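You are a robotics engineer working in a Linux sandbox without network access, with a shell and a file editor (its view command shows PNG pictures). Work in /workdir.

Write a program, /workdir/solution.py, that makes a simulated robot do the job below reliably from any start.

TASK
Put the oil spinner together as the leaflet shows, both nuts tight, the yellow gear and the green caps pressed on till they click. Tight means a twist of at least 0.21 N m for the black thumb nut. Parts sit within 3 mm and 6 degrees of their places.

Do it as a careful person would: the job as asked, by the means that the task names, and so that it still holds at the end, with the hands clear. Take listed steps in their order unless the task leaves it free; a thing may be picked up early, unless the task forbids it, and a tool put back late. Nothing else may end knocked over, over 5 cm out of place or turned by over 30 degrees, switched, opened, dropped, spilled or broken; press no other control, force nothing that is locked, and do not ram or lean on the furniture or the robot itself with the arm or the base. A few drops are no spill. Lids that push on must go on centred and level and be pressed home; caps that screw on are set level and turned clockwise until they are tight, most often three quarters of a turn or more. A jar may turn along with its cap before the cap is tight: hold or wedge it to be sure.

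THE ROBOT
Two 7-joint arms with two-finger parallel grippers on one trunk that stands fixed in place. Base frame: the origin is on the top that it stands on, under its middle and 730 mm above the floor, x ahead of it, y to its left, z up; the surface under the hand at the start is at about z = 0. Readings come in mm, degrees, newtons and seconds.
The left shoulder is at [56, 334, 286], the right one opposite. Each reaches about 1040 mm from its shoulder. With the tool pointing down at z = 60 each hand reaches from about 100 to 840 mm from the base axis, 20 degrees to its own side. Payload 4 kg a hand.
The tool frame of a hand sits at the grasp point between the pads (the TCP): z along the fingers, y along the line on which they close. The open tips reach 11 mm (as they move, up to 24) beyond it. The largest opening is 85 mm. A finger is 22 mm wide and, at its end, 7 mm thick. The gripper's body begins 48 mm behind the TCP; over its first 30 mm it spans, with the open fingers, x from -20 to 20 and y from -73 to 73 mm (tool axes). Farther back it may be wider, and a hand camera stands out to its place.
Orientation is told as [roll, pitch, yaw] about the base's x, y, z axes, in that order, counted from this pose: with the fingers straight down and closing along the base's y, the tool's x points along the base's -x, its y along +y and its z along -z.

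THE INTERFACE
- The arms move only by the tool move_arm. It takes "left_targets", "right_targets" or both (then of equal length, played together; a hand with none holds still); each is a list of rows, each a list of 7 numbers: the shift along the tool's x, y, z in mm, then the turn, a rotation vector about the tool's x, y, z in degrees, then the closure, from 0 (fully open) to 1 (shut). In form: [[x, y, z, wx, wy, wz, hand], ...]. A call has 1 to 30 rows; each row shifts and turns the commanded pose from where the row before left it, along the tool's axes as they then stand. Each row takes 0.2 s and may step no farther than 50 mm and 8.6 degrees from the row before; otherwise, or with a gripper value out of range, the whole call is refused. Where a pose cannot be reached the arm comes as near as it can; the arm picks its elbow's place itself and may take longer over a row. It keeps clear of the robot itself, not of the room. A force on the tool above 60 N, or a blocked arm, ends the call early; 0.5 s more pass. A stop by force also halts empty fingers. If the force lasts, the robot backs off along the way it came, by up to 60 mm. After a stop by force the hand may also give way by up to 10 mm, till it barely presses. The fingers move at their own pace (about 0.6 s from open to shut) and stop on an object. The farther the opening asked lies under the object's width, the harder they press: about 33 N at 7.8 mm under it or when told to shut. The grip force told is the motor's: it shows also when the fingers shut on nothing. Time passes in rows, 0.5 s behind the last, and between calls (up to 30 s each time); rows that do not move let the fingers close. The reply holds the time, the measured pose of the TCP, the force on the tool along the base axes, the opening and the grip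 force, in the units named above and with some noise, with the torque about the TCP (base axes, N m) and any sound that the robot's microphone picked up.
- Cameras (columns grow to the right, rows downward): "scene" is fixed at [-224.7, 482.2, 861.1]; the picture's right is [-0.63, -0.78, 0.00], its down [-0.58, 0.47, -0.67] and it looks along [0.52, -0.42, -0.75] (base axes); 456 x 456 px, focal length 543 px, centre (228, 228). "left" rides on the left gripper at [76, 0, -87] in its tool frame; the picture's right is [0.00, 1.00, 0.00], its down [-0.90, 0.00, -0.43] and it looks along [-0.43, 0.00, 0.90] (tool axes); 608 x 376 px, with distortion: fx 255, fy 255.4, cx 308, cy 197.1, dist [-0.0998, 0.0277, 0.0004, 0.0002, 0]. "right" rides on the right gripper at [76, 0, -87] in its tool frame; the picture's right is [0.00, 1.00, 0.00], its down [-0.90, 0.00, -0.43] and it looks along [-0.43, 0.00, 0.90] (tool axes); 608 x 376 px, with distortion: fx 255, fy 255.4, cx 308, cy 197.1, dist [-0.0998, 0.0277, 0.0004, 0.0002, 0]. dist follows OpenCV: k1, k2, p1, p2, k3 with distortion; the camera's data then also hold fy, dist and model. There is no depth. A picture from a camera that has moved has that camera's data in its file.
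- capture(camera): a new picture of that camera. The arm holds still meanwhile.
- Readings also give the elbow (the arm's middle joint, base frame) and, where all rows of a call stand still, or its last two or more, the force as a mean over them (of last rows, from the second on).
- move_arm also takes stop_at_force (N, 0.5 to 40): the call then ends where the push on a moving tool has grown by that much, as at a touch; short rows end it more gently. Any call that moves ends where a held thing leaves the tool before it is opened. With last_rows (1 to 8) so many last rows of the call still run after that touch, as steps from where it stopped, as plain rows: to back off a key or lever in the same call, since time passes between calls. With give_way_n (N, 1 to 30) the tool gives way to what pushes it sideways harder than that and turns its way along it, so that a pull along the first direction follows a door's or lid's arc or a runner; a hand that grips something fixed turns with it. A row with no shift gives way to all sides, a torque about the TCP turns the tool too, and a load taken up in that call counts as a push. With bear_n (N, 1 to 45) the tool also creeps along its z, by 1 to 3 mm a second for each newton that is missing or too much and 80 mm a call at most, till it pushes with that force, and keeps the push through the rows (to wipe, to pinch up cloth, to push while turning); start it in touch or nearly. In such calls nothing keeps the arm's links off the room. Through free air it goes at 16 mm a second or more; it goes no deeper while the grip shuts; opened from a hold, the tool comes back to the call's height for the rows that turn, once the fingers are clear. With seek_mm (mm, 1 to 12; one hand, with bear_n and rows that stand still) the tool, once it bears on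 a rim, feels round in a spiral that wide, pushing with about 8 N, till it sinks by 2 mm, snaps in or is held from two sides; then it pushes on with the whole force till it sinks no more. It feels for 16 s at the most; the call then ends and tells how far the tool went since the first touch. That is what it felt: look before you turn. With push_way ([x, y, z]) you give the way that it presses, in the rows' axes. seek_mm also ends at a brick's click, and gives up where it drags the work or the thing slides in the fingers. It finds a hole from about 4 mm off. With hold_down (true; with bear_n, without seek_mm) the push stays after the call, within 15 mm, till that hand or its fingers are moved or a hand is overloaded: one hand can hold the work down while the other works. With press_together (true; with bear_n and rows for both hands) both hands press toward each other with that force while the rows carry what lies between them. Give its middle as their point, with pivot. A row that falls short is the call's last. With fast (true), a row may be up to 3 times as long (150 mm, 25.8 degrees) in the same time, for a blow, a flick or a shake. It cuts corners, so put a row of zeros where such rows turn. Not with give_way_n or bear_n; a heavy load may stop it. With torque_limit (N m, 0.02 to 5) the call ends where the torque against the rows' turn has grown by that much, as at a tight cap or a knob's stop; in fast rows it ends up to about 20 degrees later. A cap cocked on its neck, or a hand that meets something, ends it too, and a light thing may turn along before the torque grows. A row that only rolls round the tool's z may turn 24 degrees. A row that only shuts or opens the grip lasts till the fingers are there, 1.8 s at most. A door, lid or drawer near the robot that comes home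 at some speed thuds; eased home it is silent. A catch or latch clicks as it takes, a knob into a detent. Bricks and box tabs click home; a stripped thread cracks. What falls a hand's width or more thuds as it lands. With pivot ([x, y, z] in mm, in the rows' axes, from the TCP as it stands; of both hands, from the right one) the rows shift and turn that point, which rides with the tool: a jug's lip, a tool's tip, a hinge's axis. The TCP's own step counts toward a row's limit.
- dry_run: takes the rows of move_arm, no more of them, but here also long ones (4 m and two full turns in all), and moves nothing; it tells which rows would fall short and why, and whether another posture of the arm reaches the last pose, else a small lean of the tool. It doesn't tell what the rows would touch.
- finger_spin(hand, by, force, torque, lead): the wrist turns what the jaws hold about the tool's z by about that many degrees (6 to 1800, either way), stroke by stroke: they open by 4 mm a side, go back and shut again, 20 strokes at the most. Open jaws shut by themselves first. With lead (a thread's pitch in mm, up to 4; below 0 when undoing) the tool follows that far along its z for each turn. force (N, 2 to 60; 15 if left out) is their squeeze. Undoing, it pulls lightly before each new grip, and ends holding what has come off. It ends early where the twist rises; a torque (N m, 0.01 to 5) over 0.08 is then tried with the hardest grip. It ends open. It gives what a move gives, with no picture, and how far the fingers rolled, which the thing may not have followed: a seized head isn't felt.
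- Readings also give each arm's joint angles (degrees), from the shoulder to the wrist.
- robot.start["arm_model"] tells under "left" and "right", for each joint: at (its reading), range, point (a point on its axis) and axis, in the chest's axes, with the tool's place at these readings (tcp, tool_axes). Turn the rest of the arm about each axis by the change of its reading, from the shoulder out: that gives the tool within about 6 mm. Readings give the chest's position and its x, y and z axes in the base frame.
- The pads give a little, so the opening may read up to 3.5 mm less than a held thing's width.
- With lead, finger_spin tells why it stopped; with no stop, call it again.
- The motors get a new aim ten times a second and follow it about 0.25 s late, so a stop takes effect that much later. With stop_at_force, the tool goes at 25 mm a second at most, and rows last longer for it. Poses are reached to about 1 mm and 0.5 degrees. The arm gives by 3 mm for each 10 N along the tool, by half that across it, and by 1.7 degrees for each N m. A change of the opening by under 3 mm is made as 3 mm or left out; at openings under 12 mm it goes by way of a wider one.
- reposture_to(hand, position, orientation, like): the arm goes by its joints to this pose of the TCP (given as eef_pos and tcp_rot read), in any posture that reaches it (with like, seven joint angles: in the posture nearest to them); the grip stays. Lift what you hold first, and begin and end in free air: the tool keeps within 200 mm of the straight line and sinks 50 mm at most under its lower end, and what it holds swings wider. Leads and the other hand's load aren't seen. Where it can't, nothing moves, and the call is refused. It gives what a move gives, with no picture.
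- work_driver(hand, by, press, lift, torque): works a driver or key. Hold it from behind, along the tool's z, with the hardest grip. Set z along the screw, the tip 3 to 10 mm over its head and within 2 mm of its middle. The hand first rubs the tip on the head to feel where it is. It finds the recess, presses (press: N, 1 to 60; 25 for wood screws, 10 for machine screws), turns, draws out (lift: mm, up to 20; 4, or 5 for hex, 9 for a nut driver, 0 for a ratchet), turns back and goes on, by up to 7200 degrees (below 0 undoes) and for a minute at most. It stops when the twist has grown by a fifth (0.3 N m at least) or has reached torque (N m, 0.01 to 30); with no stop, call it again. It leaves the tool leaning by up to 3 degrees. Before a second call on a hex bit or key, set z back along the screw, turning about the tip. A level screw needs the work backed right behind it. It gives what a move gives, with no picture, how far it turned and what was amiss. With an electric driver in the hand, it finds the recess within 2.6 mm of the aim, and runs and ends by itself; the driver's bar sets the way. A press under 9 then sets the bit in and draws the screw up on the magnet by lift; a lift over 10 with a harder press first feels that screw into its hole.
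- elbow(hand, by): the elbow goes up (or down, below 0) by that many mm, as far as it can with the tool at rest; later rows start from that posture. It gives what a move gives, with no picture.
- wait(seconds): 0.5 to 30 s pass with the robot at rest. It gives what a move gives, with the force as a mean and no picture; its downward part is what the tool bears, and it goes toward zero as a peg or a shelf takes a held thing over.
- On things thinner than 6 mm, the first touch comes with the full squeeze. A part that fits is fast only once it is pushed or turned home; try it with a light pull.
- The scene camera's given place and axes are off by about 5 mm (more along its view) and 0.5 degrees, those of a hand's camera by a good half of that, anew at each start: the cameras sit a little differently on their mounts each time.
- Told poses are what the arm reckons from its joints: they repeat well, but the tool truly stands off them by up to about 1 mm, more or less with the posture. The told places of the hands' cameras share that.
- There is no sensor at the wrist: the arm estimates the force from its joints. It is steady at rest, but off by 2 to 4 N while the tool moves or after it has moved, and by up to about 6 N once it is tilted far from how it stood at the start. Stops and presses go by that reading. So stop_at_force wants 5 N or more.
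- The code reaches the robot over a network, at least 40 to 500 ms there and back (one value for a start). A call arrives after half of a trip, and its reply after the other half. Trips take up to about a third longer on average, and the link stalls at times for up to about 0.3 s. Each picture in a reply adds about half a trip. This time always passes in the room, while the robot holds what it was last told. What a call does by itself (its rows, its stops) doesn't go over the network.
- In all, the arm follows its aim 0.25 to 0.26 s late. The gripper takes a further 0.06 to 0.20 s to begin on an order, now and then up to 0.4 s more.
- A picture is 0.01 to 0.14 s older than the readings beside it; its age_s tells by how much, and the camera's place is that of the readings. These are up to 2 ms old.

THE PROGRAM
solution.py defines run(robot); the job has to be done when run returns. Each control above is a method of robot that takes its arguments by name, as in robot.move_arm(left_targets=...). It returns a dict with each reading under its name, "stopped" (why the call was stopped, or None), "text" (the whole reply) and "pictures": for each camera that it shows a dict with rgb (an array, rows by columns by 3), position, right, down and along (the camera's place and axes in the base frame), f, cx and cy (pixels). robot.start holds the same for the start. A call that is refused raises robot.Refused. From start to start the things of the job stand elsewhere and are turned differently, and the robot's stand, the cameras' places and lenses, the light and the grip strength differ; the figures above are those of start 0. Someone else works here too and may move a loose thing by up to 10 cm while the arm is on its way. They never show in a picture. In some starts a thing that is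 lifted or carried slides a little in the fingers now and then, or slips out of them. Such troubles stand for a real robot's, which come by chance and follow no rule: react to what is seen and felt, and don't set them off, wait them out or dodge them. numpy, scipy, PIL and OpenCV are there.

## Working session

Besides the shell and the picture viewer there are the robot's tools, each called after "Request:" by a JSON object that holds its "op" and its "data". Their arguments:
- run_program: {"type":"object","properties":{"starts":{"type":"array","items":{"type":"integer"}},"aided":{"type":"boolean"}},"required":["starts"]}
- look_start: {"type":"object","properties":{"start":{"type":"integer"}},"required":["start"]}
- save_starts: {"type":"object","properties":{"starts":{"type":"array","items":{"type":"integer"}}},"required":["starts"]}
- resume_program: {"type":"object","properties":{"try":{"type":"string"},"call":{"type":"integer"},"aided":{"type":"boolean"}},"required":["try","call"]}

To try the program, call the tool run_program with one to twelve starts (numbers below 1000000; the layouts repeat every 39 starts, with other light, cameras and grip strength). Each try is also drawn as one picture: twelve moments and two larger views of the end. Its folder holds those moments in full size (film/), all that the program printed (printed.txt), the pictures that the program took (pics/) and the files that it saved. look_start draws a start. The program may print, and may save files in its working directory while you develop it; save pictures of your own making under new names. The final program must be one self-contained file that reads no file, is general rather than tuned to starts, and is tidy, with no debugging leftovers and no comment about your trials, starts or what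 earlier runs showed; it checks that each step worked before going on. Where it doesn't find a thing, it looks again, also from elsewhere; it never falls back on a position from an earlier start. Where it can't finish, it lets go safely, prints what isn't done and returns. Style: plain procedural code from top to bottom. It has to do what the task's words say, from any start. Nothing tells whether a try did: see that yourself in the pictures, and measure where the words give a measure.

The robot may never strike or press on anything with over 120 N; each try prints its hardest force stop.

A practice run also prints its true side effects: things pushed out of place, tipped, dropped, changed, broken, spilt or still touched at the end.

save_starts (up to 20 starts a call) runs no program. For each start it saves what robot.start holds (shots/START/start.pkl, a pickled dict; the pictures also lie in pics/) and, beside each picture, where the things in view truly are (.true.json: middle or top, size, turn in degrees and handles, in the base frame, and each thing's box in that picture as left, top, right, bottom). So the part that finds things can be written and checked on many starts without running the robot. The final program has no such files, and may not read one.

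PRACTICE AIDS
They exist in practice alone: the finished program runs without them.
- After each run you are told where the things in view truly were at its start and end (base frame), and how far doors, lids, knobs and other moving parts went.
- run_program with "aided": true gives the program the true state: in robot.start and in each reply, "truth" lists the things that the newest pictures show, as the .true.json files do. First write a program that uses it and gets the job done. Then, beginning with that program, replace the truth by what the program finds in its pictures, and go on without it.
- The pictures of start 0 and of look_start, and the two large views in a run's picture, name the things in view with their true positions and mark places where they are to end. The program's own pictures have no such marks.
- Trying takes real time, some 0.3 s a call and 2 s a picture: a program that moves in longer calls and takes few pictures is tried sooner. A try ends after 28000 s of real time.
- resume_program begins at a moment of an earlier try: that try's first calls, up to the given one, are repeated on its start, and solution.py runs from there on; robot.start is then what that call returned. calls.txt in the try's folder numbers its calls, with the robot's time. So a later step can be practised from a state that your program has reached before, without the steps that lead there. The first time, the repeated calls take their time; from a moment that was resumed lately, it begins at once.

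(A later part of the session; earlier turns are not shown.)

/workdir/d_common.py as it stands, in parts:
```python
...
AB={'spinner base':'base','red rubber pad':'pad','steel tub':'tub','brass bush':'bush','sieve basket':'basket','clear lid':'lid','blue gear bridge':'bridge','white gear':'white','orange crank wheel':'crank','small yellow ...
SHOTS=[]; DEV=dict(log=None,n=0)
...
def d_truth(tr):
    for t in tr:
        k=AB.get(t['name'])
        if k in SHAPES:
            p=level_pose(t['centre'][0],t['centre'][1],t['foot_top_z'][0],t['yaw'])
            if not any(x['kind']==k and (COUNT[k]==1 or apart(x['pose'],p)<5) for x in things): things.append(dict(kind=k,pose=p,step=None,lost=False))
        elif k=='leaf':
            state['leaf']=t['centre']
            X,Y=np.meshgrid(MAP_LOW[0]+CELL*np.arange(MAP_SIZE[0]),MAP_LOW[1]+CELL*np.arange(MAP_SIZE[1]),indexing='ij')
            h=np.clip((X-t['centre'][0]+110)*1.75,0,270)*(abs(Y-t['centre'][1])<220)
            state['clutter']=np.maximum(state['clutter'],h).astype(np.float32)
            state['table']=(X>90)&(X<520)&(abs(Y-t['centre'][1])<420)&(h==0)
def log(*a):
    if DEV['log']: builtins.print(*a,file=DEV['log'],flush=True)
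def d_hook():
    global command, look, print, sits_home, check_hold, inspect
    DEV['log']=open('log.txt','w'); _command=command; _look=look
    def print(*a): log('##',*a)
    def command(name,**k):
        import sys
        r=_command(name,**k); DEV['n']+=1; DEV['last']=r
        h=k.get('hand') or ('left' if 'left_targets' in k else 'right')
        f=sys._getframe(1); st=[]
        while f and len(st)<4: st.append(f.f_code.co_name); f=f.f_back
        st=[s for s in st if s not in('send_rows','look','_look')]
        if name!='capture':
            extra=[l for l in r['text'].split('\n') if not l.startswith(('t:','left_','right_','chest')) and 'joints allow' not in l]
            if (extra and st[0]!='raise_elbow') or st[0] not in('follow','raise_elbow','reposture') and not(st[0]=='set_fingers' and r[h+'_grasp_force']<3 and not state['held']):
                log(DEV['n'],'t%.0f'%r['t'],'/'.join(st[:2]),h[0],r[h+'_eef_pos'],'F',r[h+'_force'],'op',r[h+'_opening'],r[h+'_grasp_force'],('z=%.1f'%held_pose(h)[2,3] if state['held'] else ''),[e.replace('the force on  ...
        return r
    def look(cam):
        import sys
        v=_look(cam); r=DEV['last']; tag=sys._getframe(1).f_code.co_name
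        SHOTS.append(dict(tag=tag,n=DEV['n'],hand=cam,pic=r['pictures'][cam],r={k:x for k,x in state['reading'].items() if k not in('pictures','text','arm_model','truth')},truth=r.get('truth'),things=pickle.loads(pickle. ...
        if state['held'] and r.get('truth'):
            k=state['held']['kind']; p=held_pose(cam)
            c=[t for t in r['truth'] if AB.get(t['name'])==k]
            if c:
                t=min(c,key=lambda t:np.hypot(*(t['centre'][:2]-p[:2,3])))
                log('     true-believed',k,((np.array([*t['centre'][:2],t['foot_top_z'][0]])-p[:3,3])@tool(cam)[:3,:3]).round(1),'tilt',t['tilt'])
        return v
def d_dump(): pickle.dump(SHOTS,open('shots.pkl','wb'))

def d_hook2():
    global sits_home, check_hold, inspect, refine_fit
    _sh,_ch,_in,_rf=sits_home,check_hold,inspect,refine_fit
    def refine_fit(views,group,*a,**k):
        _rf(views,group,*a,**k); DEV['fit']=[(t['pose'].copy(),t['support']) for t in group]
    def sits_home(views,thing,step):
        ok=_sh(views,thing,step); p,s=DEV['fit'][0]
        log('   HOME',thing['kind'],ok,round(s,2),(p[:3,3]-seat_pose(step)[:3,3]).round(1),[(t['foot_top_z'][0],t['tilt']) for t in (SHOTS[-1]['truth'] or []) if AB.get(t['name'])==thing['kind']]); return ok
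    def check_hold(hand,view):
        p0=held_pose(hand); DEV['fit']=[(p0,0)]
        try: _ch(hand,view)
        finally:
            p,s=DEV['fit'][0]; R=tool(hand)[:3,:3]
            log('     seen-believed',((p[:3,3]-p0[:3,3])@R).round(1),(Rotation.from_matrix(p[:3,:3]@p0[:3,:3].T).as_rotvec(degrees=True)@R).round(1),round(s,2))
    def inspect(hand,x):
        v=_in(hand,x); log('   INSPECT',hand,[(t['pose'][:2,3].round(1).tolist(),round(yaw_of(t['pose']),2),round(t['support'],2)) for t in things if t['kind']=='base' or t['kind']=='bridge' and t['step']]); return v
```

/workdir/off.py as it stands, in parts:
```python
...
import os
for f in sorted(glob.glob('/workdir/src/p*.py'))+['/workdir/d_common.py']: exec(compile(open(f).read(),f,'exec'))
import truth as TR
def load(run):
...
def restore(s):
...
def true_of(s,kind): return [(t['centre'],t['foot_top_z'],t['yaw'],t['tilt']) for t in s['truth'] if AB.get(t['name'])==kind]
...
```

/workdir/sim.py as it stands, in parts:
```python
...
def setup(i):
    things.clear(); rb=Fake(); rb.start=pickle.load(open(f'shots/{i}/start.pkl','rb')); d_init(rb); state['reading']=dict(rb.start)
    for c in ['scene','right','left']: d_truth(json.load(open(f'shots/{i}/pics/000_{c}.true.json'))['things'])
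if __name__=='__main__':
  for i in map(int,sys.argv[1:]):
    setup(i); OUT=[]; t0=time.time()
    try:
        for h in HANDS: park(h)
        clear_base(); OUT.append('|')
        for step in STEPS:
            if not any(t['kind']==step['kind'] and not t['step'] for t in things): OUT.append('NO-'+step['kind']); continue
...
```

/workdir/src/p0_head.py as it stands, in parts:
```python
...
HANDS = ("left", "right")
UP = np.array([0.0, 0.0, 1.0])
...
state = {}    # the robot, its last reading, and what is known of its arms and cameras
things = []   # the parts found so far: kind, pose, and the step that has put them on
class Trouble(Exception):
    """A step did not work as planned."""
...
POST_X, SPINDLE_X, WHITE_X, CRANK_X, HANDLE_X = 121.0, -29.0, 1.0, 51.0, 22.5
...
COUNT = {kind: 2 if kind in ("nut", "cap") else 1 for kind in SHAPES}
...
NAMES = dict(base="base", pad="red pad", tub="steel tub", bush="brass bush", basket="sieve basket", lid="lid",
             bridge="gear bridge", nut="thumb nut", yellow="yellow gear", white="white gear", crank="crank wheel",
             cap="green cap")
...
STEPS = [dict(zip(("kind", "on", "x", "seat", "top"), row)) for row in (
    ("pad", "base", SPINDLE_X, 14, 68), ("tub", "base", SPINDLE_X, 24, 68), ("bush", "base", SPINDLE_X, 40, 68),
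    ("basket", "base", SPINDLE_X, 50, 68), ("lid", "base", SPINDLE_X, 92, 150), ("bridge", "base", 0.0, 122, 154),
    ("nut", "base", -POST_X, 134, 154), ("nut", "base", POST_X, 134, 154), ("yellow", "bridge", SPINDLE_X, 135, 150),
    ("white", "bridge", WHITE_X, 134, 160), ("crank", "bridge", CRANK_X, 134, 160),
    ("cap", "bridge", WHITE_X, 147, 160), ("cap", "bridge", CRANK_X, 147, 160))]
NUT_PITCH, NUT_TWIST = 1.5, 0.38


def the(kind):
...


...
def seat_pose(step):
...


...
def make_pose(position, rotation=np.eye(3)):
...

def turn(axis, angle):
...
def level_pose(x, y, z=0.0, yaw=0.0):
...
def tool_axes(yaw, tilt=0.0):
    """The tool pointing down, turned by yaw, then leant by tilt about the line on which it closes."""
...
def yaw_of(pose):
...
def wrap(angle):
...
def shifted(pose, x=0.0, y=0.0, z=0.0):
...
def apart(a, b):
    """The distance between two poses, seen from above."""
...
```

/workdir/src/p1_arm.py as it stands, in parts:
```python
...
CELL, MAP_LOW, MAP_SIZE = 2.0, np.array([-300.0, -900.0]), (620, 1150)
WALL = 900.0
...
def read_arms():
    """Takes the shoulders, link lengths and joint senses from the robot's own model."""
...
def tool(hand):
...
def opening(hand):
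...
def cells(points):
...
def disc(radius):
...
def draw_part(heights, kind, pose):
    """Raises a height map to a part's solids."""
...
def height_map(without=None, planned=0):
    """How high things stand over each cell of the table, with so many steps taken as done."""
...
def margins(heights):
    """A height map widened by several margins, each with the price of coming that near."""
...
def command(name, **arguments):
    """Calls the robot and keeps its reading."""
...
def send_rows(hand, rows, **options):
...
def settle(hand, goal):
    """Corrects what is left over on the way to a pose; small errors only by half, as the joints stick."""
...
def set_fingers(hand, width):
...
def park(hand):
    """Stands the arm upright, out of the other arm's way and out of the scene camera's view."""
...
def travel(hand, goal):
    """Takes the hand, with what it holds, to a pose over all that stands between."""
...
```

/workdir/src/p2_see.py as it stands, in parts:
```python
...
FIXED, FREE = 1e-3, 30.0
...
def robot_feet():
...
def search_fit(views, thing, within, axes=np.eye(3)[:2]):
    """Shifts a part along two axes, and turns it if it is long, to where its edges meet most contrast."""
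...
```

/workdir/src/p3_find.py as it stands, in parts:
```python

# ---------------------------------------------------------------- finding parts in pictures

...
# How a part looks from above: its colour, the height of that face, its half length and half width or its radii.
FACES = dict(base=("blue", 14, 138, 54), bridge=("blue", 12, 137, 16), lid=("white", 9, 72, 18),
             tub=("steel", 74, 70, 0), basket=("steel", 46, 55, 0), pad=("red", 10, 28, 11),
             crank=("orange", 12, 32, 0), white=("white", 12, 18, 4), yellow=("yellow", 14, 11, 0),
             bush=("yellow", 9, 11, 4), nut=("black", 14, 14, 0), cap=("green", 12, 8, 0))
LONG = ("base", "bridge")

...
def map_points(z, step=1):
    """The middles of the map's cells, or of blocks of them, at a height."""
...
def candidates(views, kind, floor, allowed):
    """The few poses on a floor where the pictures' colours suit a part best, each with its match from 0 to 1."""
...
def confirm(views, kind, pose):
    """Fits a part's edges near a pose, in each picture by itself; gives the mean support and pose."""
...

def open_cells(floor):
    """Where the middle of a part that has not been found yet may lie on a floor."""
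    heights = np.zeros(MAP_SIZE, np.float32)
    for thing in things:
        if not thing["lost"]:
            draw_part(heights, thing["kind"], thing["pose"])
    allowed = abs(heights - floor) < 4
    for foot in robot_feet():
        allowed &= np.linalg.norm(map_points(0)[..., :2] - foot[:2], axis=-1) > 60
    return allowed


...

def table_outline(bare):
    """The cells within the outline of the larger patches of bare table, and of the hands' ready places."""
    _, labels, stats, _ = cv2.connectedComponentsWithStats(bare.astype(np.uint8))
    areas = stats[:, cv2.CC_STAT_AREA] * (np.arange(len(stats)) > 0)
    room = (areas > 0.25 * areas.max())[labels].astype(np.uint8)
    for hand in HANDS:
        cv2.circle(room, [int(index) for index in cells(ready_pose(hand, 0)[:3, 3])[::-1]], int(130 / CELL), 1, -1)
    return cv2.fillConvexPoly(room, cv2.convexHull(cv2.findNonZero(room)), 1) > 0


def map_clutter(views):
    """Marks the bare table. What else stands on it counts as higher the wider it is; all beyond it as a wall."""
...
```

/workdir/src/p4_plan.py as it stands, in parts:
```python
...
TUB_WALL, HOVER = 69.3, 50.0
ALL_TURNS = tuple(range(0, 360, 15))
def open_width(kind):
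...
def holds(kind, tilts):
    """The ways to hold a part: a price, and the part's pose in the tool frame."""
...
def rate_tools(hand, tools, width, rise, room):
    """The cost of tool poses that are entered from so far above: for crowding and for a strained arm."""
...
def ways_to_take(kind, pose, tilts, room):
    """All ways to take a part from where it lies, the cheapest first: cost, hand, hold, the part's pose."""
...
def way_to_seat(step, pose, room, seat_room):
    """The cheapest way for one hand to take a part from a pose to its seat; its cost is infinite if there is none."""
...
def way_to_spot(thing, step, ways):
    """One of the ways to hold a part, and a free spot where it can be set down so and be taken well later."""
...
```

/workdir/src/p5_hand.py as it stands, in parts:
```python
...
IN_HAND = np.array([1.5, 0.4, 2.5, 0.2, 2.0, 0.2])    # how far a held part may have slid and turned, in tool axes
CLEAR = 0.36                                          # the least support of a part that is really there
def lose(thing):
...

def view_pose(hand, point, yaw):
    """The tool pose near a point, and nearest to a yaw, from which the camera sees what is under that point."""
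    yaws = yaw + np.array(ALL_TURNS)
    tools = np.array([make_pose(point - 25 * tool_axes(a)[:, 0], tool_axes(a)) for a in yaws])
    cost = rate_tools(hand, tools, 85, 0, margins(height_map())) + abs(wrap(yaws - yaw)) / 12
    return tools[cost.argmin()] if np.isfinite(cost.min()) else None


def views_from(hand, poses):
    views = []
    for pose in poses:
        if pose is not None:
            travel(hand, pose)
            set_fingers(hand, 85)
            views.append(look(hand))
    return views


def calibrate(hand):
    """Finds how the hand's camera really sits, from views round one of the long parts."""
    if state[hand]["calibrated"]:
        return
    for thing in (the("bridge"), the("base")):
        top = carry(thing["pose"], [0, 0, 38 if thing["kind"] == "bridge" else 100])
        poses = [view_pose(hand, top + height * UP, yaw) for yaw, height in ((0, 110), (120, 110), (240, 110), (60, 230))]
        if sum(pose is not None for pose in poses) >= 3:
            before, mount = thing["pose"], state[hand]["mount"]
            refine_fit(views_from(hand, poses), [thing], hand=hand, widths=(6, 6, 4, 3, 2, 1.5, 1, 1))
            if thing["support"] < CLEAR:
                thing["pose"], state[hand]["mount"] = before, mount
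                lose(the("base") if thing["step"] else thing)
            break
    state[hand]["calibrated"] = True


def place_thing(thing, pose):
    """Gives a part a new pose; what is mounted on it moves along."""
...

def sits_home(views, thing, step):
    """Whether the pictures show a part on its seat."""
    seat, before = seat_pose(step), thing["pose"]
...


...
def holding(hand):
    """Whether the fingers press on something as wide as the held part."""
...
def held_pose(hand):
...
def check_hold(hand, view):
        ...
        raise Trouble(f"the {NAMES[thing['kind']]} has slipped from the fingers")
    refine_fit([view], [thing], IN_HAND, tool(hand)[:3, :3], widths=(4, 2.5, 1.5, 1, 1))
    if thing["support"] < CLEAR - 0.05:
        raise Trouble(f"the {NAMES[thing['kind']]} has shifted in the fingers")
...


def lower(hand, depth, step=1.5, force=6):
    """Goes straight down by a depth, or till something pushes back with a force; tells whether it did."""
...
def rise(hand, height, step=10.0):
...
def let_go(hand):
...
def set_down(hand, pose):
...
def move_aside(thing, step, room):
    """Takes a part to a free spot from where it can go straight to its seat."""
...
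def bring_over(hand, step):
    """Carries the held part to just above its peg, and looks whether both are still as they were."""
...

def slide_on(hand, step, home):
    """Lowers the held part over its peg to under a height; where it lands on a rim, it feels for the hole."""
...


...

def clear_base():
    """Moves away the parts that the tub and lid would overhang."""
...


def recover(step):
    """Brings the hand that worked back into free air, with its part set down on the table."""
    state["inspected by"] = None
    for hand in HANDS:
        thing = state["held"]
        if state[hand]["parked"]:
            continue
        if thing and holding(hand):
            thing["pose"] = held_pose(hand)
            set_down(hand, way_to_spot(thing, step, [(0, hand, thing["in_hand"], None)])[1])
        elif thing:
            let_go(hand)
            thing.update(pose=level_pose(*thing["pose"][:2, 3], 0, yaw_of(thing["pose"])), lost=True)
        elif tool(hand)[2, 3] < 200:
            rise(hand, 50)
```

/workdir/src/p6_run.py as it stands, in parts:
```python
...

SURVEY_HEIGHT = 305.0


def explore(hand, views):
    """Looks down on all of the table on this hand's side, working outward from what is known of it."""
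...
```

View /workdir/v/a.png

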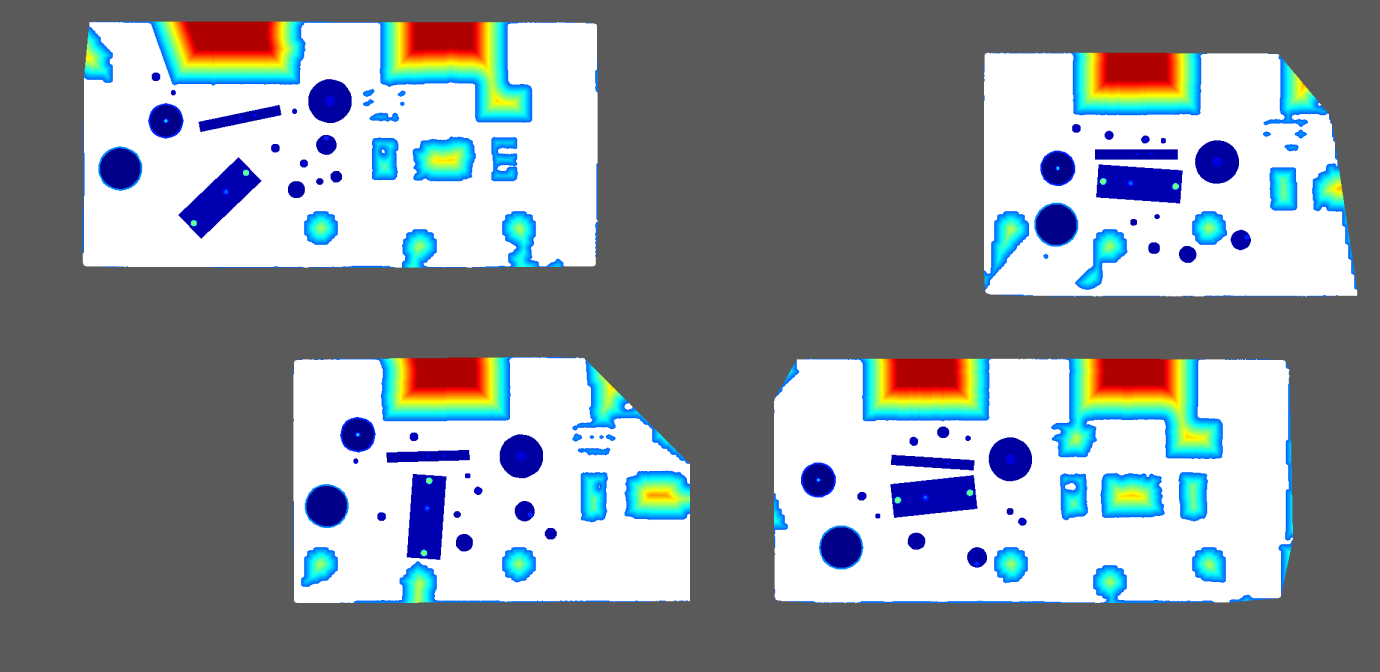

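```bash
cd /workdir; python3 - <<'E'
def sub(f,a,b,n=1):
    s=open(f).read(); assert s.count(a)>=1,(f,a); open(f,'w').write(s.replace(a,b) if n==0 else s.replace(a,b,n))
def cut(f,a,b,new):
    s=open(f).read(); i=s.index(a); j=s.index(b,i) if b else len(s); open(f,'w').write(s[:i]+new+s[j:])
p1,p2,p3,p4,p5,p6=['src/'+x for x in('p1_arm.py','p2_see.py','p3_find.py','p4_plan.py','p5_hand.py','p6_run.py')]
cut(p3,'FACES = dict(','LONG =','''FACES = dict(base=("blue", 14, 138, 54), bridge=("blue", 12, 137, 16), lid=("white", 9, 72, 18),
             basket=("steel", 46, 55, 0), tub=("steel", 74, 70, 0), pad=("red", 10, 28, 11),
             crank=("orange", 12, 32, 0), white=("white", 12, 18, 4), bush=("yellow", 9, 11, 4),
             yellow=("yellow", 14, 11, 0), nut=("black", 14, 14, 0), cap=("green", 12, 8, 0))
''')
cut(p3,'def open_cells','def table_outline','''def floors():
    """The table and the parts' wide flat tops: each height, with the cells where another part's middle may lie."""
    heights = np.where(state["clutter"] < WALL, 0, -1).astype(np.float32)
    for thing in things:
        if not (the("base") if thing["step"] else thing)["lost"]:
            draw_part(heights, thing["kind"], thing["pose"])
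    for foot in robot_feet():
        heights[np.linalg.norm(map_points(0)[..., :2] - foot[:2], axis=-1) < 56] = -1
    found = []
    for floor in np.unique(heights[heights >= 0]):
        flat = cv2.erode((heights == floor).astype(np.uint8), disc(4))
        _, labels, stats, _ = cv2.connectedComponentsWithStats(flat)
        wide = (stats[:, cv2.CC_STAT_AREA] * CELL ** 2 > 1200)[labels] & (flat > 0)
        if wide.any():
            found.append((float(floor), wide))
    return found


def best_match(views, kind, places):
    """The score, from 0 to 1, and the pose of the likeliest place for a part on some floors."""
    best = 0.0, None
    for floor, allowed in places:
        for match, pose in candidates(views, kind, floor, allowed):
            if match > best[0]:
                support, pose = confirm(views, kind, pose)
                score = match * np.clip((support - 0.25) / 0.35, 0, 1) * allowed[cells(pose[:3, 3])]
                best = (score, pose) if score > best[0] else best
    return best


''')
# p5
cut(p5,'def view_pose','def views_from','''def view_pose(hand, point, yaw, aside=51.0):
    """The tool pose, nearest to a yaw, that puts the camera so far aside of a point and lets it see what is under it."""
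    yaws = yaw + np.array(ALL_TURNS)
    tools = np.array([make_pose(point + (aside - 76) * tool_axes(a)[:, 0], tool_axes(a)) for a in yaws])
    cost = rate_tools(hand, tools, 85, 0, margins(height_map())) + abs(wrap(yaws - yaw)) / 12
    return tools[cost.argmin()] if np.isfinite(cost.min()) else None


''')
sub(p5,'''            refine_fit(views_from(hand, poses), [thing], hand=hand, widths=(6, 6, 4, 3, 2, 1.5, 1, 1))
''','''            views = views_from(hand, poses)
            search_fit(views, thing, 6)
            refine_fit(views, [thing], hand=hand, widths=(6, 6, 4, 3, 2, 1.5, 1, 1))
''')
cut(p5,'def sits_home','# ------','''def on_peg(views, thing, step):
    """Whether the pictures show a part on its peg; if so, it gets its pose there, at home or still above."""
    seat, kind, fits = seat_pose(step), step["kind"], []
    colour, height, radius, _ = FACES[kind]
    face = [turn("z", angle) @ [0.7 * min(radius, 30), 0, height] for angle in range(0, 360, 30)]
    before = thing["pose"]
    for above in (0, 6, 12):
        thing["pose"] = level_pose(*seat[:2, 3], step["seat"] + above, yaw_of(before if kind == "crank" else seat))
        refine_fit(views, [thing], np.array([2, 2, 3, FIXED, FIXED, 5]))
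        coloured = colour in ("steel", "blue") or colour_at(views, colour, thing["pose"], face) > 0.2
        if coloured and thing["support"] > CLEAR and apart(thing["pose"], seat) < 2.8:
            fits.append((thing["support"] - 0.005 * above, thing["pose"]))
    thing["pose"] = before
    if fits:
        pose = max(fits, key=lambda fit: fit[0])[1]
        height = pose[2, 3] if pose[2, 3] > step["seat"] + 4 else step["seat"]
        thing["pose"] = level_pose(*seat[:2, 3], height, yaw_of(pose))
    return bool(fits)


''')
sub(p5,'''    refine_fit([view], [thing], IN_HAND, tool(hand)[:3, :3], widths=(4, 2.5, 1.5, 1, 1))
    if thing["support"] < CLEAR - 0.05:''','''    fits, axes = [], tool(hand)[:3, :3]
    for slide in (0, 4, 8):
        thing["pose"] = make_pose(slide * axes[:, 2]) @ held_pose(hand)
        refine_fit([view], [thing], IN_HAND, axes, widths=(4, 2.5, 1.5, 1, 1))
        fits.append((thing["support"] - 0.005 * slide, thing["pose"]))
    support, thing["pose"] = max(fits, key=lambda fit: fit[0])
    if support < CLEAR - 0.05:''')
cut(p5,'def slide_on','def clear_base','''def slide_on(hand, step, deep, enough):
    """Lowers the held part over its peg, feeling for the hole till it is so deep; it must get deep enough."""
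    for force, seek in ((6, False), (10, True), (10, True), (10, False)):
        lower(hand, held_pose(hand)[2, 3] - step["seat"] + 5, 1.5, force)
        if seek and held_pose(hand)[2, 3] > deep:
            send_rows(hand, [[0] * 6] * 2, bear_n=10, seek_mm=4, push_way=(-UP @ tool(hand)[:3, :3]).tolist())
        if not holding(hand):
            raise Trouble(f"the {NAMES[step['kind']]} has slipped from the fingers")
        if held_pose(hand)[2, 3] < (enough if seek else deep):
            return
    raise Trouble(f"the {NAMES[step['kind']]} does not go over its peg")


def screw_down(hand, thing, step):
    """Turns the nut between the fingers down its stud till it is tight."""
    over = tool(hand)[2, 3] - thing["pose"][2, 3]
    for _ in range(6):
        told = command("finger_spin", hand=hand, by=1800, force=20, torque=NUT_TWIST, lead=NUT_PITCH)["text"]
        thing["pose"][2, 3] = tool(hand)[2, 3] - over
        if "stopped:" in told or thing["pose"][2, 3] < step["seat"] - 9:
            break
    thing["fast"] = "rose to the torque" in told or "too hard" in told
    set_fingers(hand, open_width("nut"))
    rise(hand, 25)


def put_on(thing, step):
    """Fetches a part, sets it on its peg and makes it fast if it is of that kind; tells which hand did so."""
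    for _ in range(3):
        room, seat_room = margins(height_map(thing)), margins(height_map(thing, STEPS.index(step)))
        way = way_to_seat(step, thing["pose"], room, seat_room)
        if np.isfinite(way[0]) and (step["kind"] != "bridge" or abs(way[2][0, 3]) < 40):
            break
        move_aside(thing, step, room)
    else:
        raise Trouble(f"no hand can bring the {NAMES[step['kind']]} to its seat")
    hand, thing["fast"] = way[1], False
    calibrate(hand)
    if state["inspected by"] != hand:
        inspect(hand, step["x"])
    take(thing, way)
    bring_over(hand, step)
    if step["kind"] == "nut":
        slide_on(hand, step, step["top"] - 5, step["top"] - 5)
        thing["pose"], state["held"] = held_pose(hand), None
        screw_down(hand, thing, step)
    elif step["kind"] in PRESSED:
        state["heard"] = ""
        slide_on(hand, step, step["top"] - 5, step["top"] - 4)
        lower(hand, 16, 1.0, PRESS)
        thing["fast"] = "snap" in state["heard"] or "click" in state["heard"]
        let_go(hand)
    else:
        slide_on(hand, step, step["seat"] + 3, step["seat"] + 9)
        let_go(hand)
    return hand


def make_fast(thing, step):
    """Tightens a nut, or presses a part home with the finger tips, that already sits on its peg."""
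    ways = ways_to_take(thing["kind"], thing["pose"], (0,), margins(height_map(thing)))
    if not ways:
        raise Trouble(f"no hand gets at the {NAMES[thing['kind']]}")
    _, hand, in_hand, pose = ways[0]
    above = shifted(pose @ np.linalg.inv(in_hand), z=HOVER)
    travel(hand, above)
    set_fingers(hand, open_width("nut") if step["kind"] == "nut" else 0)
    settle(hand, above)
    if step["kind"] != "nut":
        thing["fast"] = lower(hand, HOVER, 1.0, PRESS)
        rise(hand, 25)
    elif not lower(hand, HOVER - 1, 3.0, 12):
        screw_down(hand, thing, step)
    return hand


def do_step(step):
    """Does what is left to do of a step, and checks it."""
    thing = next(thing for thing in things if thing["kind"] == step["kind"] and not thing["step"])
    to_fasten = step["kind"] in PRESSED + ("nut",)
    if apart(thing["pose"], seat_pose(step)) > 3 or (thing["pose"][2, 3] != step["seat"] and not to_fasten):
        hand = put_on(thing, step)
    elif to_fasten:
        hand = make_fast(thing, step)
    else:
        hand = nearest_hands(thing["pose"])[0]
    if not on_peg(inspect(hand, step["x"]), thing, step):
        lose(thing)
    if thing["pose"][2, 3] != step["seat"] or (to_fasten and not thing["fast"]):
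        raise Trouble(f"the {NAMES[step['kind']]} is not home")
    thing["step"] = step


''')
cut(p5,'def recover',None,'''def recover(step):
    """Brings the hand that worked back into free air, with its part set down on the table."""
    state["inspected by"] = None
    for hand in HANDS:
        thing = state["held"]
        if state[hand]["parked"]:
            continue
        if thing and holding(hand):
            thing["pose"] = held_pose(hand)
            set_down(hand, way_to_spot(thing, step, [(0, hand, thing["in_hand"], None)])[1])
        elif thing:
            let_go(hand)
            thing.update(pose=level_pose(*thing["pose"][:2, 3], 0, yaw_of(thing["pose"])), lost=True)
        elif tool(hand)[2, 3] < 200:
            set_fingers(hand, max(state[hand]["opening"], opening(hand) + 8))
            rise(hand, 50)
''')
sub(p5,'''def view_pose(''','''def nearest_hands(pose):
    """The hands in the order in which they suit a place: the nearer first, and rather the one that is at work."""
    return sorted(HANDS, key=lambda hand: apart(pose, make_pose(state[hand]["shoulder"])) + 200 * state[hand]["parked"])


def view_pose(''')
sub('src/p0_head.py','NUT_PITCH, NUT_TWIST = 1.5, 0.38\n','NUT_PITCH, NUT_TWIST = 1.5, 0.38\nPRESSED, PRESS = ("yellow", "cap"), 33.0\n')
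sub('src/p0_head.py','''    ("pad", "base", SPINDLE_X, 14, 68)''','''    ("pad", "base", SPINDLE_X, 14, 68)''')
open(p6,'a').write('''

def survey():
    views = []
    for hand in sorted(HANDS, key=lambda hand: state[hand]["parked"]):
        explore(hand, views)
    return views


def look_round(pose):
    """Views of a place from three sides."""
    point = np.append(pose[:2, 3], SURVEY_HEIGHT - 25)
    for hand in nearest_hands(pose):
        poses = [view_pose(hand, point, yaw_of(tool(hand)) + yaw, 110) for yaw in (0, 120, 240)]
        if sum(pose is not None for pose in poses) >= 2:
            return views_from(hand, poses)
    return []


def locate(thing, views, places, least):
    """Puts a lost part where the pictures suggest; it counts as found if they show it well enough."""
    score, pose = best_match(views, thing["kind"], places) if views else (0.0, None)
    if score > 0.15:
        if thing["kind"] == "base" and any(part["step"] for part in things) and pose[:2, 0] @ thing["pose"][:2, 0] < 0:
            pose = pose @ level_pose(0, 0, 0, 180)
        place_thing(thing, pose)
    thing["lost"] = score < least


def find_again(thing, step):
    """Looks for a lost part on its peg, round the place where it was last, and then all over the table."""
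    if step and step["kind"] == thing["kind"] and apart(thing["pose"], seat_pose(step)) < 70:
        thing["lost"] = not on_peg(inspect(nearest_hands(seat_pose(step))[0], step["x"]), thing, step)
    if thing["lost"]:
        locate(thing, look_round(thing["pose"]), floors(), SURE)
    if thing["lost"]:
        views = survey()
        locate(thing, views, floors(), SURE)
        if thing["lost"]:
            locate(thing, look_round(thing["pose"]), floors(), 0.6 * SURE)
        map_clutter(views)
    if thing["lost"]:
        raise Trouble(f"the {NAMES[thing['kind']]} cannot be found")


def find_parts():
    """Maps the table and finds every part on it."""
    views = survey()
    things.clear()
    for kind in FACES:
        for _ in range(COUNT[kind]):
            things.append(dict(kind=kind, pose=level_pose(300, 0), step=None, lost=True, fast=False))
            locate(things[-1], views, floors()[:1], SURE)
    for thing in things:
        if thing["lost"]:
            find_again(thing, None)
    map_clutter(views)
    state["mapped"] = True


# ---------------------------------------------------------------- the job

def work_on(step):
    """Tries a step till it is done; each new try starts from free air, with lost parts found and other holds."""
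    for attempt in range(8):
        state["whim"] = min(attempt, 4)
        try:
            if attempt:
                recover(step)
            if not state["mapped"]:
                find_parts()
            for thing in things:
                if thing["lost"]:
                    find_again(thing, step)
            if step is STEPS[0] and attempt < 4:
                clear_base()
            do_step(step)
            return True
        except Trouble as trouble:
            print(f"{NAMES[step['kind']]}: {trouble}")
    return False


def withdraw(step):
    """Lets go of what is held and stands both arms clear."""
    for action in (lambda: recover(step), lambda: park("left"), lambda: park("right")):
        try:
            action()
        except Trouble as trouble:
            print(trouble)


def run(robot):
    things.clear()
    state.update({"robot": robot, "reading": robot.start, "held": None, "heard": "", "inspected by": None,
                  "mapped": False, "clutter": np.zeros(MAP_SIZE, np.float32), "table": np.zeros(MAP_SIZE, bool),
                  "whim": 0, "dice": np.random.default_rng(0)})
    read_arms()
    left = list(STEPS)
    while left and work_on(left[0]):
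        left.pop(0)
    withdraw((left or STEPS)[0])
    print("Not put on: " + ", ".join(NAMES[step["kind"]] for step in left) if left else "The oil spinner is together.")
''')
sub(p6,"SURVEY_HEIGHT = 305.0\n","SURVEY_HEIGHT = 305.0\nSURE = 0.36    # the least score of a part that counts as found\n")
s=open('d_common.py').read()
s=s[:s.index('def d_hook2')]+'''def d_hook2():
    global on_peg, check_hold, inspect, refine_fit, locate, do_step, colour_at, take, best_match
    _sh,_ch,_in,_rf,_lo,_ds,_ca,_tk,_bm=on_peg,check_hold,inspect,refine_fit,locate,do_step,colour_at,take,best_match
    def refine_fit(views,group,*a,**k):
        _rf(views,group,*a,**k); DEV['fit'].append((group[0]['pose'].copy(),group[0]['support']))
    def colour_at(*a):
        DEV['col']=_ca(*a); return DEV['col']
    def tr(kind,pose):
        c=[t for s in SHOTS[-25:] for t in (s['truth'] or []) if AB.get(t['name'])==kind]
        if COUNT[kind]==2: c=sorted(c[::-1][:8 if len(SHOTS)>45 else None],key=lambda t:np.hypot(*(t['centre'][:2]-pose[:2,3])))[:1]
        return [(t['centre'][:2],t['foot_top_z'][0],t['yaw'],t['tilt']) for t in c[-1:]]
    def on_peg(views,thing,step):
        DEV['fit']=[]; DEV['col']=-1; ok=_sh(views,thing,step)
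        log('   HOME',thing['kind'],ok,thing['pose'][2,3].round(1),[(round(s,2),(p[:3,3]-seat_pose(step)[:3,3]).round(1).tolist()) for p,s in DEV['fit']],'col %.2f'%DEV['col'],tr(thing['kind'],thing['pose'])); return ok
    def check_hold(hand,view):
        p0=held_pose(hand); DEV['fit']=[]; R=tool(hand)[:3,:3]
        try: _ch(hand,view)
        finally: log('     seen-believed',[(round(s,2),((p[:3,3]-p0[:3,3])@R).round(1).tolist()) for p,s in DEV['fit']],'used',((held_pose(hand)[:3,3]-p0[:3,3])@R).round(1))
    def inspect(hand,x):
        v=_in(hand,x); log('   INSPECT',hand,[(t['pose'][:2,3].round(1).tolist(),round(yaw_of(t['pose']),2),round(t['support'],2)) for t in things if t['kind']=='base' or t['kind']=='bridge' and t['step']]); return v
    def best_match(*a):
        DEV['bm']=_bm(*a); return DEV['bm']
    def locate(thing,views,places,least):
        DEV['bm']=(0,None); _lo(thing,views,places,least); log('LOCATE',thing['kind'],'%.2f'%DEV['bm'][0],thing['pose'][:3,3].round().tolist(),round(yaw_of(thing['pose'])),tr(thing['kind'],thing['pose']))
    def do_step(step): log('== STEP',step['kind']); _ds(step)
    def take(thing,way): log('TAKE',thing['kind'],way[1],'cost %.1f'%way[0],'tilt %.0f'%np.degrees(np.arccos(min(1,-way[2][2,2])))); _tk(thing,way)
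    DEV['fit']=[]
'''
open('d_common.py','w').write(s)
open('x1.py','w').write('''_run=run
def run(robot):
    d_hook(); d_hook2()
    try: _run(robot)
    except Exception as e:
        import traceback; log('CRASH',traceback.format_exc()[-900:])
    finally: d_dump()
''')
E
sed -i 's/global command, look, print, sits_home, check_hold, inspect/global command, look, print/' d_common.py
./mk.sh x1.py; python3 -m pyflakes solution.py 2>/dev/null | head
cat > t4.py <<'E'
exec(open('off.py').read())
# on_peg with and without the part there
for run in ['018_start0','018_start2','018_start4']:
    S=load('runs/'+run); I=[s for s in S if s['tag']=='views_from' and s['things']]
    prev=None; out=[]
    pairs=[(a,b) for a,b in zip(I,I[1:]) if abs(a['r'][a['hand']+'_eef_pos'][2]-215)<3 and abs(b['r'][b['hand']+'_eef_pos'][2]-215)<3 and 0<b['n']-a['n']<9]
    for a,b in pairs:
        restore(b); k=sum(t['step'] is not None for t in things)
        if k>=13: continue
        for t in things:
            if t['step']: t['step']=[s for s in STEPS if s==t['step']][0]
        V=[a['view'],b['view']]
        for kk in (k,k+1):
            if kk>=13: continue
            st=STEPS[kk]; c=[t for t in things if t['kind']==st['kind'] and not t['step']]; t=c[0] if kk==k or len(c)==1 or STEPS[k]['kind']!=st['kind'] else c[1]
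            p=t['pose']; seat=seat_pose(st)
            there=any(np.hypot(*(np.array(x[0][:2])-seat[:2,3]))<4 for s in (a,b) for x in true_of(s,st['kind']))
            ok=on_peg(V,t,st); z=t['pose'][2,3]-st['seat']
            colour,height,radius,_=FACES[st['kind']]; face=[turn("z", angle) @ [0.7 * min(radius, 30), 0, height] for angle in range(0, 360, 30)]
            out.append('%s%s%s %.2f%s'%(st['kind'],'+' if there else '-','' if ok==there else 'WRONG',colour_at(V,colour,seat,face),' z%.0f'%z if ok and z else ''))
            if not(ok and kk==k): t['pose']=p
    print(run,' | '.join(out))
E
python3 t4.py
```

```text
018_start0 pad- 0.00 | tub- 0.00 | pad+ 0.98 | tub- 0.00 | tub+ 0.97 | bush- 0.17 | bush+ 0.97 | basket- 0.97 | basket+ 0.98 | lid-WRONG 0.84 | lid-WRONG 0.82 | bridge- 0.09 | lid+ 0.80 | bridge- 0.06 | bridge- 0.09 | nut- 0.04 | bridge- 0.06 | nut- 0.04 | bridge+ 0.55 | nut- 0.19 | nut- 0.14 | nut- 0.14 | nut- 0.12 | nut- 0.18 | nut+ 0.98 | nut- 0.24 | nut+ 0.99 | yellow- 0.01 | yellow+ 0.88 | white- 0.09 | white+ 0.98 | crank- 0.00 | crank- 0.00 | cap- 0.03 | crank- 0.00 | cap- 0.04 | crank+ 0.60 | cap- 0.03 | cap- 0.03 | cap- 0.00 | cap- 0.03 | cap- 0.00 | cap+ 0.93 | cap- 0.00 | cap+ 0.89
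018_start2 pad- 0.00 | tub- 0.00 | pad+ 0.97 | tub- 0.00 | tub- 0.00 | bush- 0.15 | tub- 0.00 | bush- 0.14 | tub+ 0.98 | bush- 0.17 | bush- 0.17 | basket- 0.98 | bush-WRONG 0.19 | basket- 0.97 | bush+ 0.89 | basket- 0.95 | basket+ 0.95 | lid-WRONG 0.61 | lid-WRONG 0.60 | bridge- 0.11 | lid+ 0.89 | bridge- 0.05 | bridge+ 0.53 | nut- 0.19 | nut- 0.03 | nut- 0.16 | nut+ 0.90 | nut- 0.25 | nut+ 1.00 | yellow- 0.02 | yellow- 0.00 | white- 0.16 | yellow+ 0.67 | white- 0.13 | white+ 0.99 | crank- 0.00 | crank+ 0.81 | cap- 0.02 | cap- 0.02 | cap- 0.00 | cap- 0.03 | cap- 0.00 | cap+ 0.83 | cap- 0.00 | cap+ 0.80
018_start4 pad- 0.00 | tub- 0.00 | pad- 0.00 | tub- 0.00 | pad+ 0.94 | tub- 0.00 | tub+ 0.99 | bush- 0.12 | bush+ 0.96 | basket- 0.99 | basket+ 0.99 | lid-WRONG 0.75 | lid+ 0.94 | bridge- 0.04 | bridge+ 0.48 | nut- 0.14 | nut+ 0.95 | nut- 0.23 | nut- 0.14 | yellow- 0.01 | nut- 0.00 | yellow- 0.01 | nut+ 0.93 | yellow- 0.01 | yellow+ 0.75 | white- 0.15 | white+ 0.99 | crank- 0.00 | crank+ 0.54 | cap- 0.03 | cap- 0.02 | cap- 0.00 | cap- 0.03 | cap- 0.00 | cap+ 0.83 | cap- 0.00 | cap+ 0.84
```

```bash
cd /workdir; python3 - <<'E'
def sub(f,a,b,n=1):
    s=open(f).read(); assert s.count(a)>=1,(f,a); open(f,'w').write(s.replace(a,b) if n==0 else s.replace(a,b,n))
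p5='src/p5_hand.py'
sub(p5,'colour, height, radius, _ = FACES[kind]\n','colour, height, radius = ("black", 26, 16) if kind == "lid" else FACES[kind][:3]\n')
sub(p5,'''        coloured = colour in ("steel", "blue") or colour_at(views, colour, thing["pose"], face) > 0.2
''','''        coloured = colour_at(views, colour, thing["pose"], face) > 0.32
''')
sub('t4.py','''colour,height,radius,_=FACES[st['kind']]''','''colour,height,radius=("black",26,16) if st['kind']=='lid' else FACES[st['kind']][:3]''')
s=open('d_common.py').read()
a=s.index("        elif k=='leaf':"); b=s.index('def log(')
s=s[:a]+'''        elif k=='leaf': state['leaf']=t['centre']
def d_stub(lx,ly):
    X,Y=np.meshgrid(MAP_LOW[0]+CELL*np.arange(MAP_SIZE[0]),MAP_LOW[1]+CELL*np.arange(MAP_SIZE[1]),indexing='ij')
    dx=lx-634; room=(X>-110+dx)&(X<745+dx)&(Y<ly+510)&(Y>ly-1190)
    ob=(X>lx-112)&(abs(Y-ly)<215)|(Y<ly-440)&(X>200+dx)
    for f in robot_feet(): ob|=np.hypot(X-f[0],Y-f[1])<52
    inside=cv2.distanceTransform((ob|~room).astype(np.uint8),cv2.DIST_L2,5)*CELL
    state['clutter']=np.select([~room,inside>0],[WALL,np.minimum(60+1.8*inside,270)]).astype(np.float32); state['table']=inside==0
'''+s[b:]
s=s.replace("step=None,lost=False))","step=None,lost=False,fast=False))")
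open('d_common.py','w').write(s)
s=open('sim.py').read()
s=s.replace("""['things'])
if __name__""","""['things'])
    L=state.pop('leaf',None) or {9:(634,610),12:(634,610),20:(634,10),22:(634,210)}[i]; d_stub(*L[:2])
def on_peg(views,thing,step): thing['pose']=seat_pose(step); thing['fast']=True; return True
def screw_down(hand,thing,step): set_fingers(hand,44); rise(hand,25)
search_fit=lambda *a:None
if __name__""").replace("""    try:
        for h in HANDS: park(h)
        clear_base()""","""    try:
        cl=state['clutter']; state['clutter']=0*cl
        for h in HANDS: park(h)
        state['clutter']=cl; clear_base()""").replace("""def check_hold""","def check_hold")
open('sim.py','w').write(s)
E
python3 t4.py | tr '|' '\n' | grep -i "WRONG\|lid\|tub+\|bridge+\|basket+" | tr '\n' '|'
(python3 sim.py $(seq 0 2 38) > v/s1.txt 2>&1 &  python3 sim.py $(seq 1 2 37) > v/s2.txt 2>&1; wait) ; cat v/s1.txt v/s2.txt | sort -n | cut -c1-420
```

```text
 tub+ 0.97 | basket+ 0.98 | lid-WRONG 0.29 | lid-WRONG 0.43 | lid+ 0.93 | bridge+ 0.55 | tub+ 0.98 | basket+ 0.95 | lid-WRONG 0.56 | lid-WRONG 0.58 | lid+ 0.95 | bridge+ 0.53 | tub+ 0.99 | basket+ 0.99 | lid-WRONG 0.56 | lid+ 0.94 | bridge+ 0.48 |0 16s bridge:l9>(132,-132) yellow:l6/t10>(468,60) | pad:l0 tub:l0 bush:l1 basket:l0 lid:r1 bridge:l1 nut:r1 nut:r1 yellow:r1 white:r1 crank:l1 cap:r4 cap:r8/t10>(444,-84) cap:r2
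1 13s | pad:r1 tub:l1 bush:l1 basket:l0 lid:l1 bridge:l1 nut:l2 nut:l9 yellow:l1 white:l1 crank:l0 cap:l6/t10>(444,300) cap:l2 cap:l2
2 14s bridge:l4>(564,444) | pad:l0 tub:r1 bush:l1 basket:l0 lid:l1 bridge:l1 nut:l1 nut:l1 yellow:l1 white:l1 crank:l1 cap:r3 cap:r2
3 15s bridge:l2>(588,540) | pad:l0 tub:l0 bush:l8/t20>(132,36) bush:l5/t8 basket:l0 lid:l1 bridge:l1 nut:l9/t20>(276,516) nut:l1 nut:l8/t10>(444,372) nut:l1 yellow:l1 white:l1 crank:l2 cap:r2 cap:r2
4 13s bridge:r4>(132,108) | pad:l1 tub:l1 bush:l1 basket:l0 lid:l1 bridge:r1 nut:l9 nut:r1 yellow:r1 white:r1 crank:r2 cap:l2 cap:l5
5 7s bridge:l4>(180,108) nut:l14/t30>(-12,612) | pad:r4/t8 tub:l1 bush:r3 FAIL the right hand has no way to [275. 323. 215.]
6 13s | pad:l1 tub:r1 bush:l4 basket:l0 lid:r1 bridge:r8 nut:r1 nut:r4 yellow:r2 white:r10/t20>(60,-612) white:r1 crank:l1 cap:l2 cap:l2
7 11s | pad:r5/t8 tub:r0 bush:r1 basket:l1 lid:l1 bridge:r7 nut:l1 nut:l9/t20>(468,348) nut:l5/t10>(420,396) nut:l0>(420,396) FAIL no hand can bring the thumb nut to its seat
8 11s | pad:l1 tub:l0 bush:l4 basket:l0 lid:r1 bridge:r7 nut:r4 nut:l2 yellow:l1 white:l2 crank:l1 cap:l5 cap:l2
9 15s bridge:l2>(444,852) | pad:l0 tub:l0 bush:r1>(324,228) bush:l2 basket:l1 lid:l1 bridge:l1 nut:l1 nut:l1 yellow:r1>(348,300) yellow:l1 white:l8/t8 crank:l14/t30>(60,612) crank:l1 cap:l3 cap:l5
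10 13s bridge:l2>(348,540) | pad:l0 tub:l0 bush:l1 basket:l0 lid:l1 bridge:l1 nut:l1 nut:r2 yellow:r4 white:r7/t8 crank:r2 cap:r8/t10>(420,108) cap:r2 cap:l11
11 4s bridge:l2>(276,636) | pad:r9/t20>(156,228) FAIL the right hand cannot look at the spinner
12 15s | pad:r9/t20>(372,396) pad:l1 tub:l0 bush:r1>(324,228) bush:l2 basket:l0 lid:l1 bridge:l1 nut:l18/t30>(420,900) nut:l1 nut:l1 yellow:l4/t10>(324,444) yellow:l1 white:r1>(324,228) white:l2 crank:l1 cap:l2 cap:l11/t20>(420,828) cap:l2
13 2s | pad:l16/t30>(84,-84) FAIL the left hand has no way to [ 89. -93.  50.]
14 3s bridge:l2>(228,588) | FAIL the left hand has no way to [228. 165. 215.]
15 14s | pad:l1 tub:l0 bush:l1 basket:l0 lid:l1 bridge:l18>(372,348) bridge:l0 nut:r1 nut:r1 yellow:r1 white:r1 crank:l3 cap:l5 cap:l5
16 14s bridge:l2>(564,468) | pad:r1 tub:r0 bush:r1 basket:l1 lid:l1 bridge:l1 nut:l11/t20>(444,276) nut:l1 nut:l2 yellow:l1 white:l1 crank:l2 cap:l5 cap:l2
17 12s | pad:l5/t8 tub:r1 bush:r1 basket:r0 lid:r1 bridge:r3 nut:r1 nut:l2 yellow:l4 white:r13/t30>(60,-612) white:r1 crank:r6/t8 cap:r2 cap:r2
18 13s | pad:l1 tub:r1 bush:r6/t8 basket:l1 lid:l1 bridge:l9 nut:l1 nut:r1 yellow:r2 white:l1 crank:l1 cap:l7/t10>(324,-228) cap:l2 cap:l2
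19 15s bridge:r1>(132,84) | pad:r0 tub:r0 bush:r5 basket:l1 lid:r1 bridge:r0 nut:r2 nut:r8/t10>(444,108) nut:r1 yellow:r1 white:r1 crank:l1 cap:l2 cap:l2
20 14s bridge:r1>(84,180) | pad:l1 tub:r1 bush:r4 basket:l1 lid:l1 bridge:r1 nut:r4/t10>(132,60) nut:r1 nut:r4 yellow:r1 white:l1 crank:l0 cap:l2 cap:l2
21 17s bridge:l9>(492,540) | pad:r1 tub:l1 bush:r1 basket:l1 lid:r1 bridge:l1 nut:r5>(396,252) nut:l2 nut:l4 yellow:l1 white:r1 crank:l5 cap:l4/t10>(108,-84) cap:l2 cap:l2
22 17s bridge:r2>(444,180) | pad:l1 tub:l1 bush:r2 basket:l1 lid:l1 bridge:l4 nut:l8/t20>(324,444) nut:l1 nut:r5/t10>(132,228) nut:r1 yellow:r1 white:r1 crank:r9/t20>(132,84) crank:r0 cap:r10 cap:r2
23 18s bridge:r4>(180,-84) | pad:r5/t10>(84,204) pad:r1 tub:l1 bush:r1 basket:l1 lid:r1 bridge:r1 nut:r2 nut:l1 yellow:l7/t10>(276,-12) yellow:l1 white:l1 crank:r5/t10>(84,108) crank:r0 cap:r3 cap:r2
24 2s bridge:r2>(60,132) FAIL the right hand has no way to [ 60. 132.  51.]
25 12s | pad:l4 tub:r1 bush:r13/t8 basket:l1 lid:r1 bridge:r1 nut:r1 nut:r1 yellow:r1 white:l2 crank:l1 cap:l2 cap:l2
26 15s bridge:r1>(108,204) | pad:r4/t8 tub:l1 NO-bush basket:l0 lid:l1 bridge:r2 nut:l1 nut:l15/t30>(444,348) nut:l1 yellow:l1 white:l1 crank:l0 cap:r3 cap:r3
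27 14s bridge:r9>(132,204) | pad:r0 tub:r1 bush:l1 basket:l0 lid:l1 bridge:r1 nut:r4 NO-nut yellow:r1 white:l1 crank:l0 cap:l2 cap:l10
28 2s bush:l9/t20>(60,-204) FAIL the left hand has no way to [  62. -196.   54.]
29 13s | pad:l4/t8 tub:l0 bush:l1 basket:l0 lid:r1 bridge:r1 nut:r1 nut:r2 yellow:r1 white:r4 crank:r1 cap:r2 cap:r2
30 19s bridge:r9>(156,156) | pad:l1 tub:r1 bush:r2 basket:l1 lid:r1 bridge:r0 nut:r8/t10>(444,228) nut:r1 nut:r1 yellow:r6/t10>(444,-36) yellow:r1 white:r4/t10>(132,-60) white:r1 crank:r0 cap:r2 cap:r5
31 15s bridge:r2>(108,204) | pad:l1 tub:l1 bush:l1 basket:l0 lid:l1 bridge:r2 nut:l1 nut:l1 yellow:l1 white:l1 crank:r2 cap:r2 cap:r2
32 13s | pad:l5/t8 tub:l0 bush:l2 basket:l0 lid:l1 bridge:l1 nut:l1 nut:l4 yellow:l1 white:l1 crank:r1>(324,228) crank:l1 cap:l10 cap:l6/t10>(420,564) cap:l2
33 17s bridge:r2>(420,132) | pad:r0 tub:r0 bush:l1 basket:l0 lid:l1 bridge:l1 nut:l1 nut:l1 yellow:l8/t20>(84,-108) yellow:l1 white:l4/t8 crank:l12/t20>(348,-324) crank:r1 cap:r16/t20>(444,-36) cap:r2 cap:r8/t10>(444,132) cap:r2
34 15s bridge:r4>(156,204) | pad:r0 tub:r0 bush:r13/t8 basket:l1 lid:l1 bridge:r1 nut:r4 nut:r2 yellow:r2 white:l5/t8 crank:l1 cap:l2 cap:l2
35 14s | pad:l1 tub:r1 bush:l3 basket:l0 lid:l1 bridge:l17/t10>(444,36) bridge:l3 nut:r1 nut:r1 yellow:l4 white:l1 crank:l0 cap:l2 cap:l2
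36 14s bridge:l4>(372,420) | pad:r1 tub:l1 bush:l1 basket:l0 lid:l1 bridge:l0 nut:r5/t10>(204,324) nut:r1 nut:r4 yellow:l5 white:l1 crank:l0 cap:l2 cap:l5
37 7s | pad:r9/t20>(324,-468) pad:r1 tub:r0 bush:r1 basket:r0 lid:r1 FAIL no hand can take the gear bridge
38 12s | pad:l1 tub:r1 bush:l1 basket:l0 lid:l1 bridge:l4 nut:l1 nut:l1 yellow:l4 white:l7/t8 crank:l1 cap:l5 cap:r5
```

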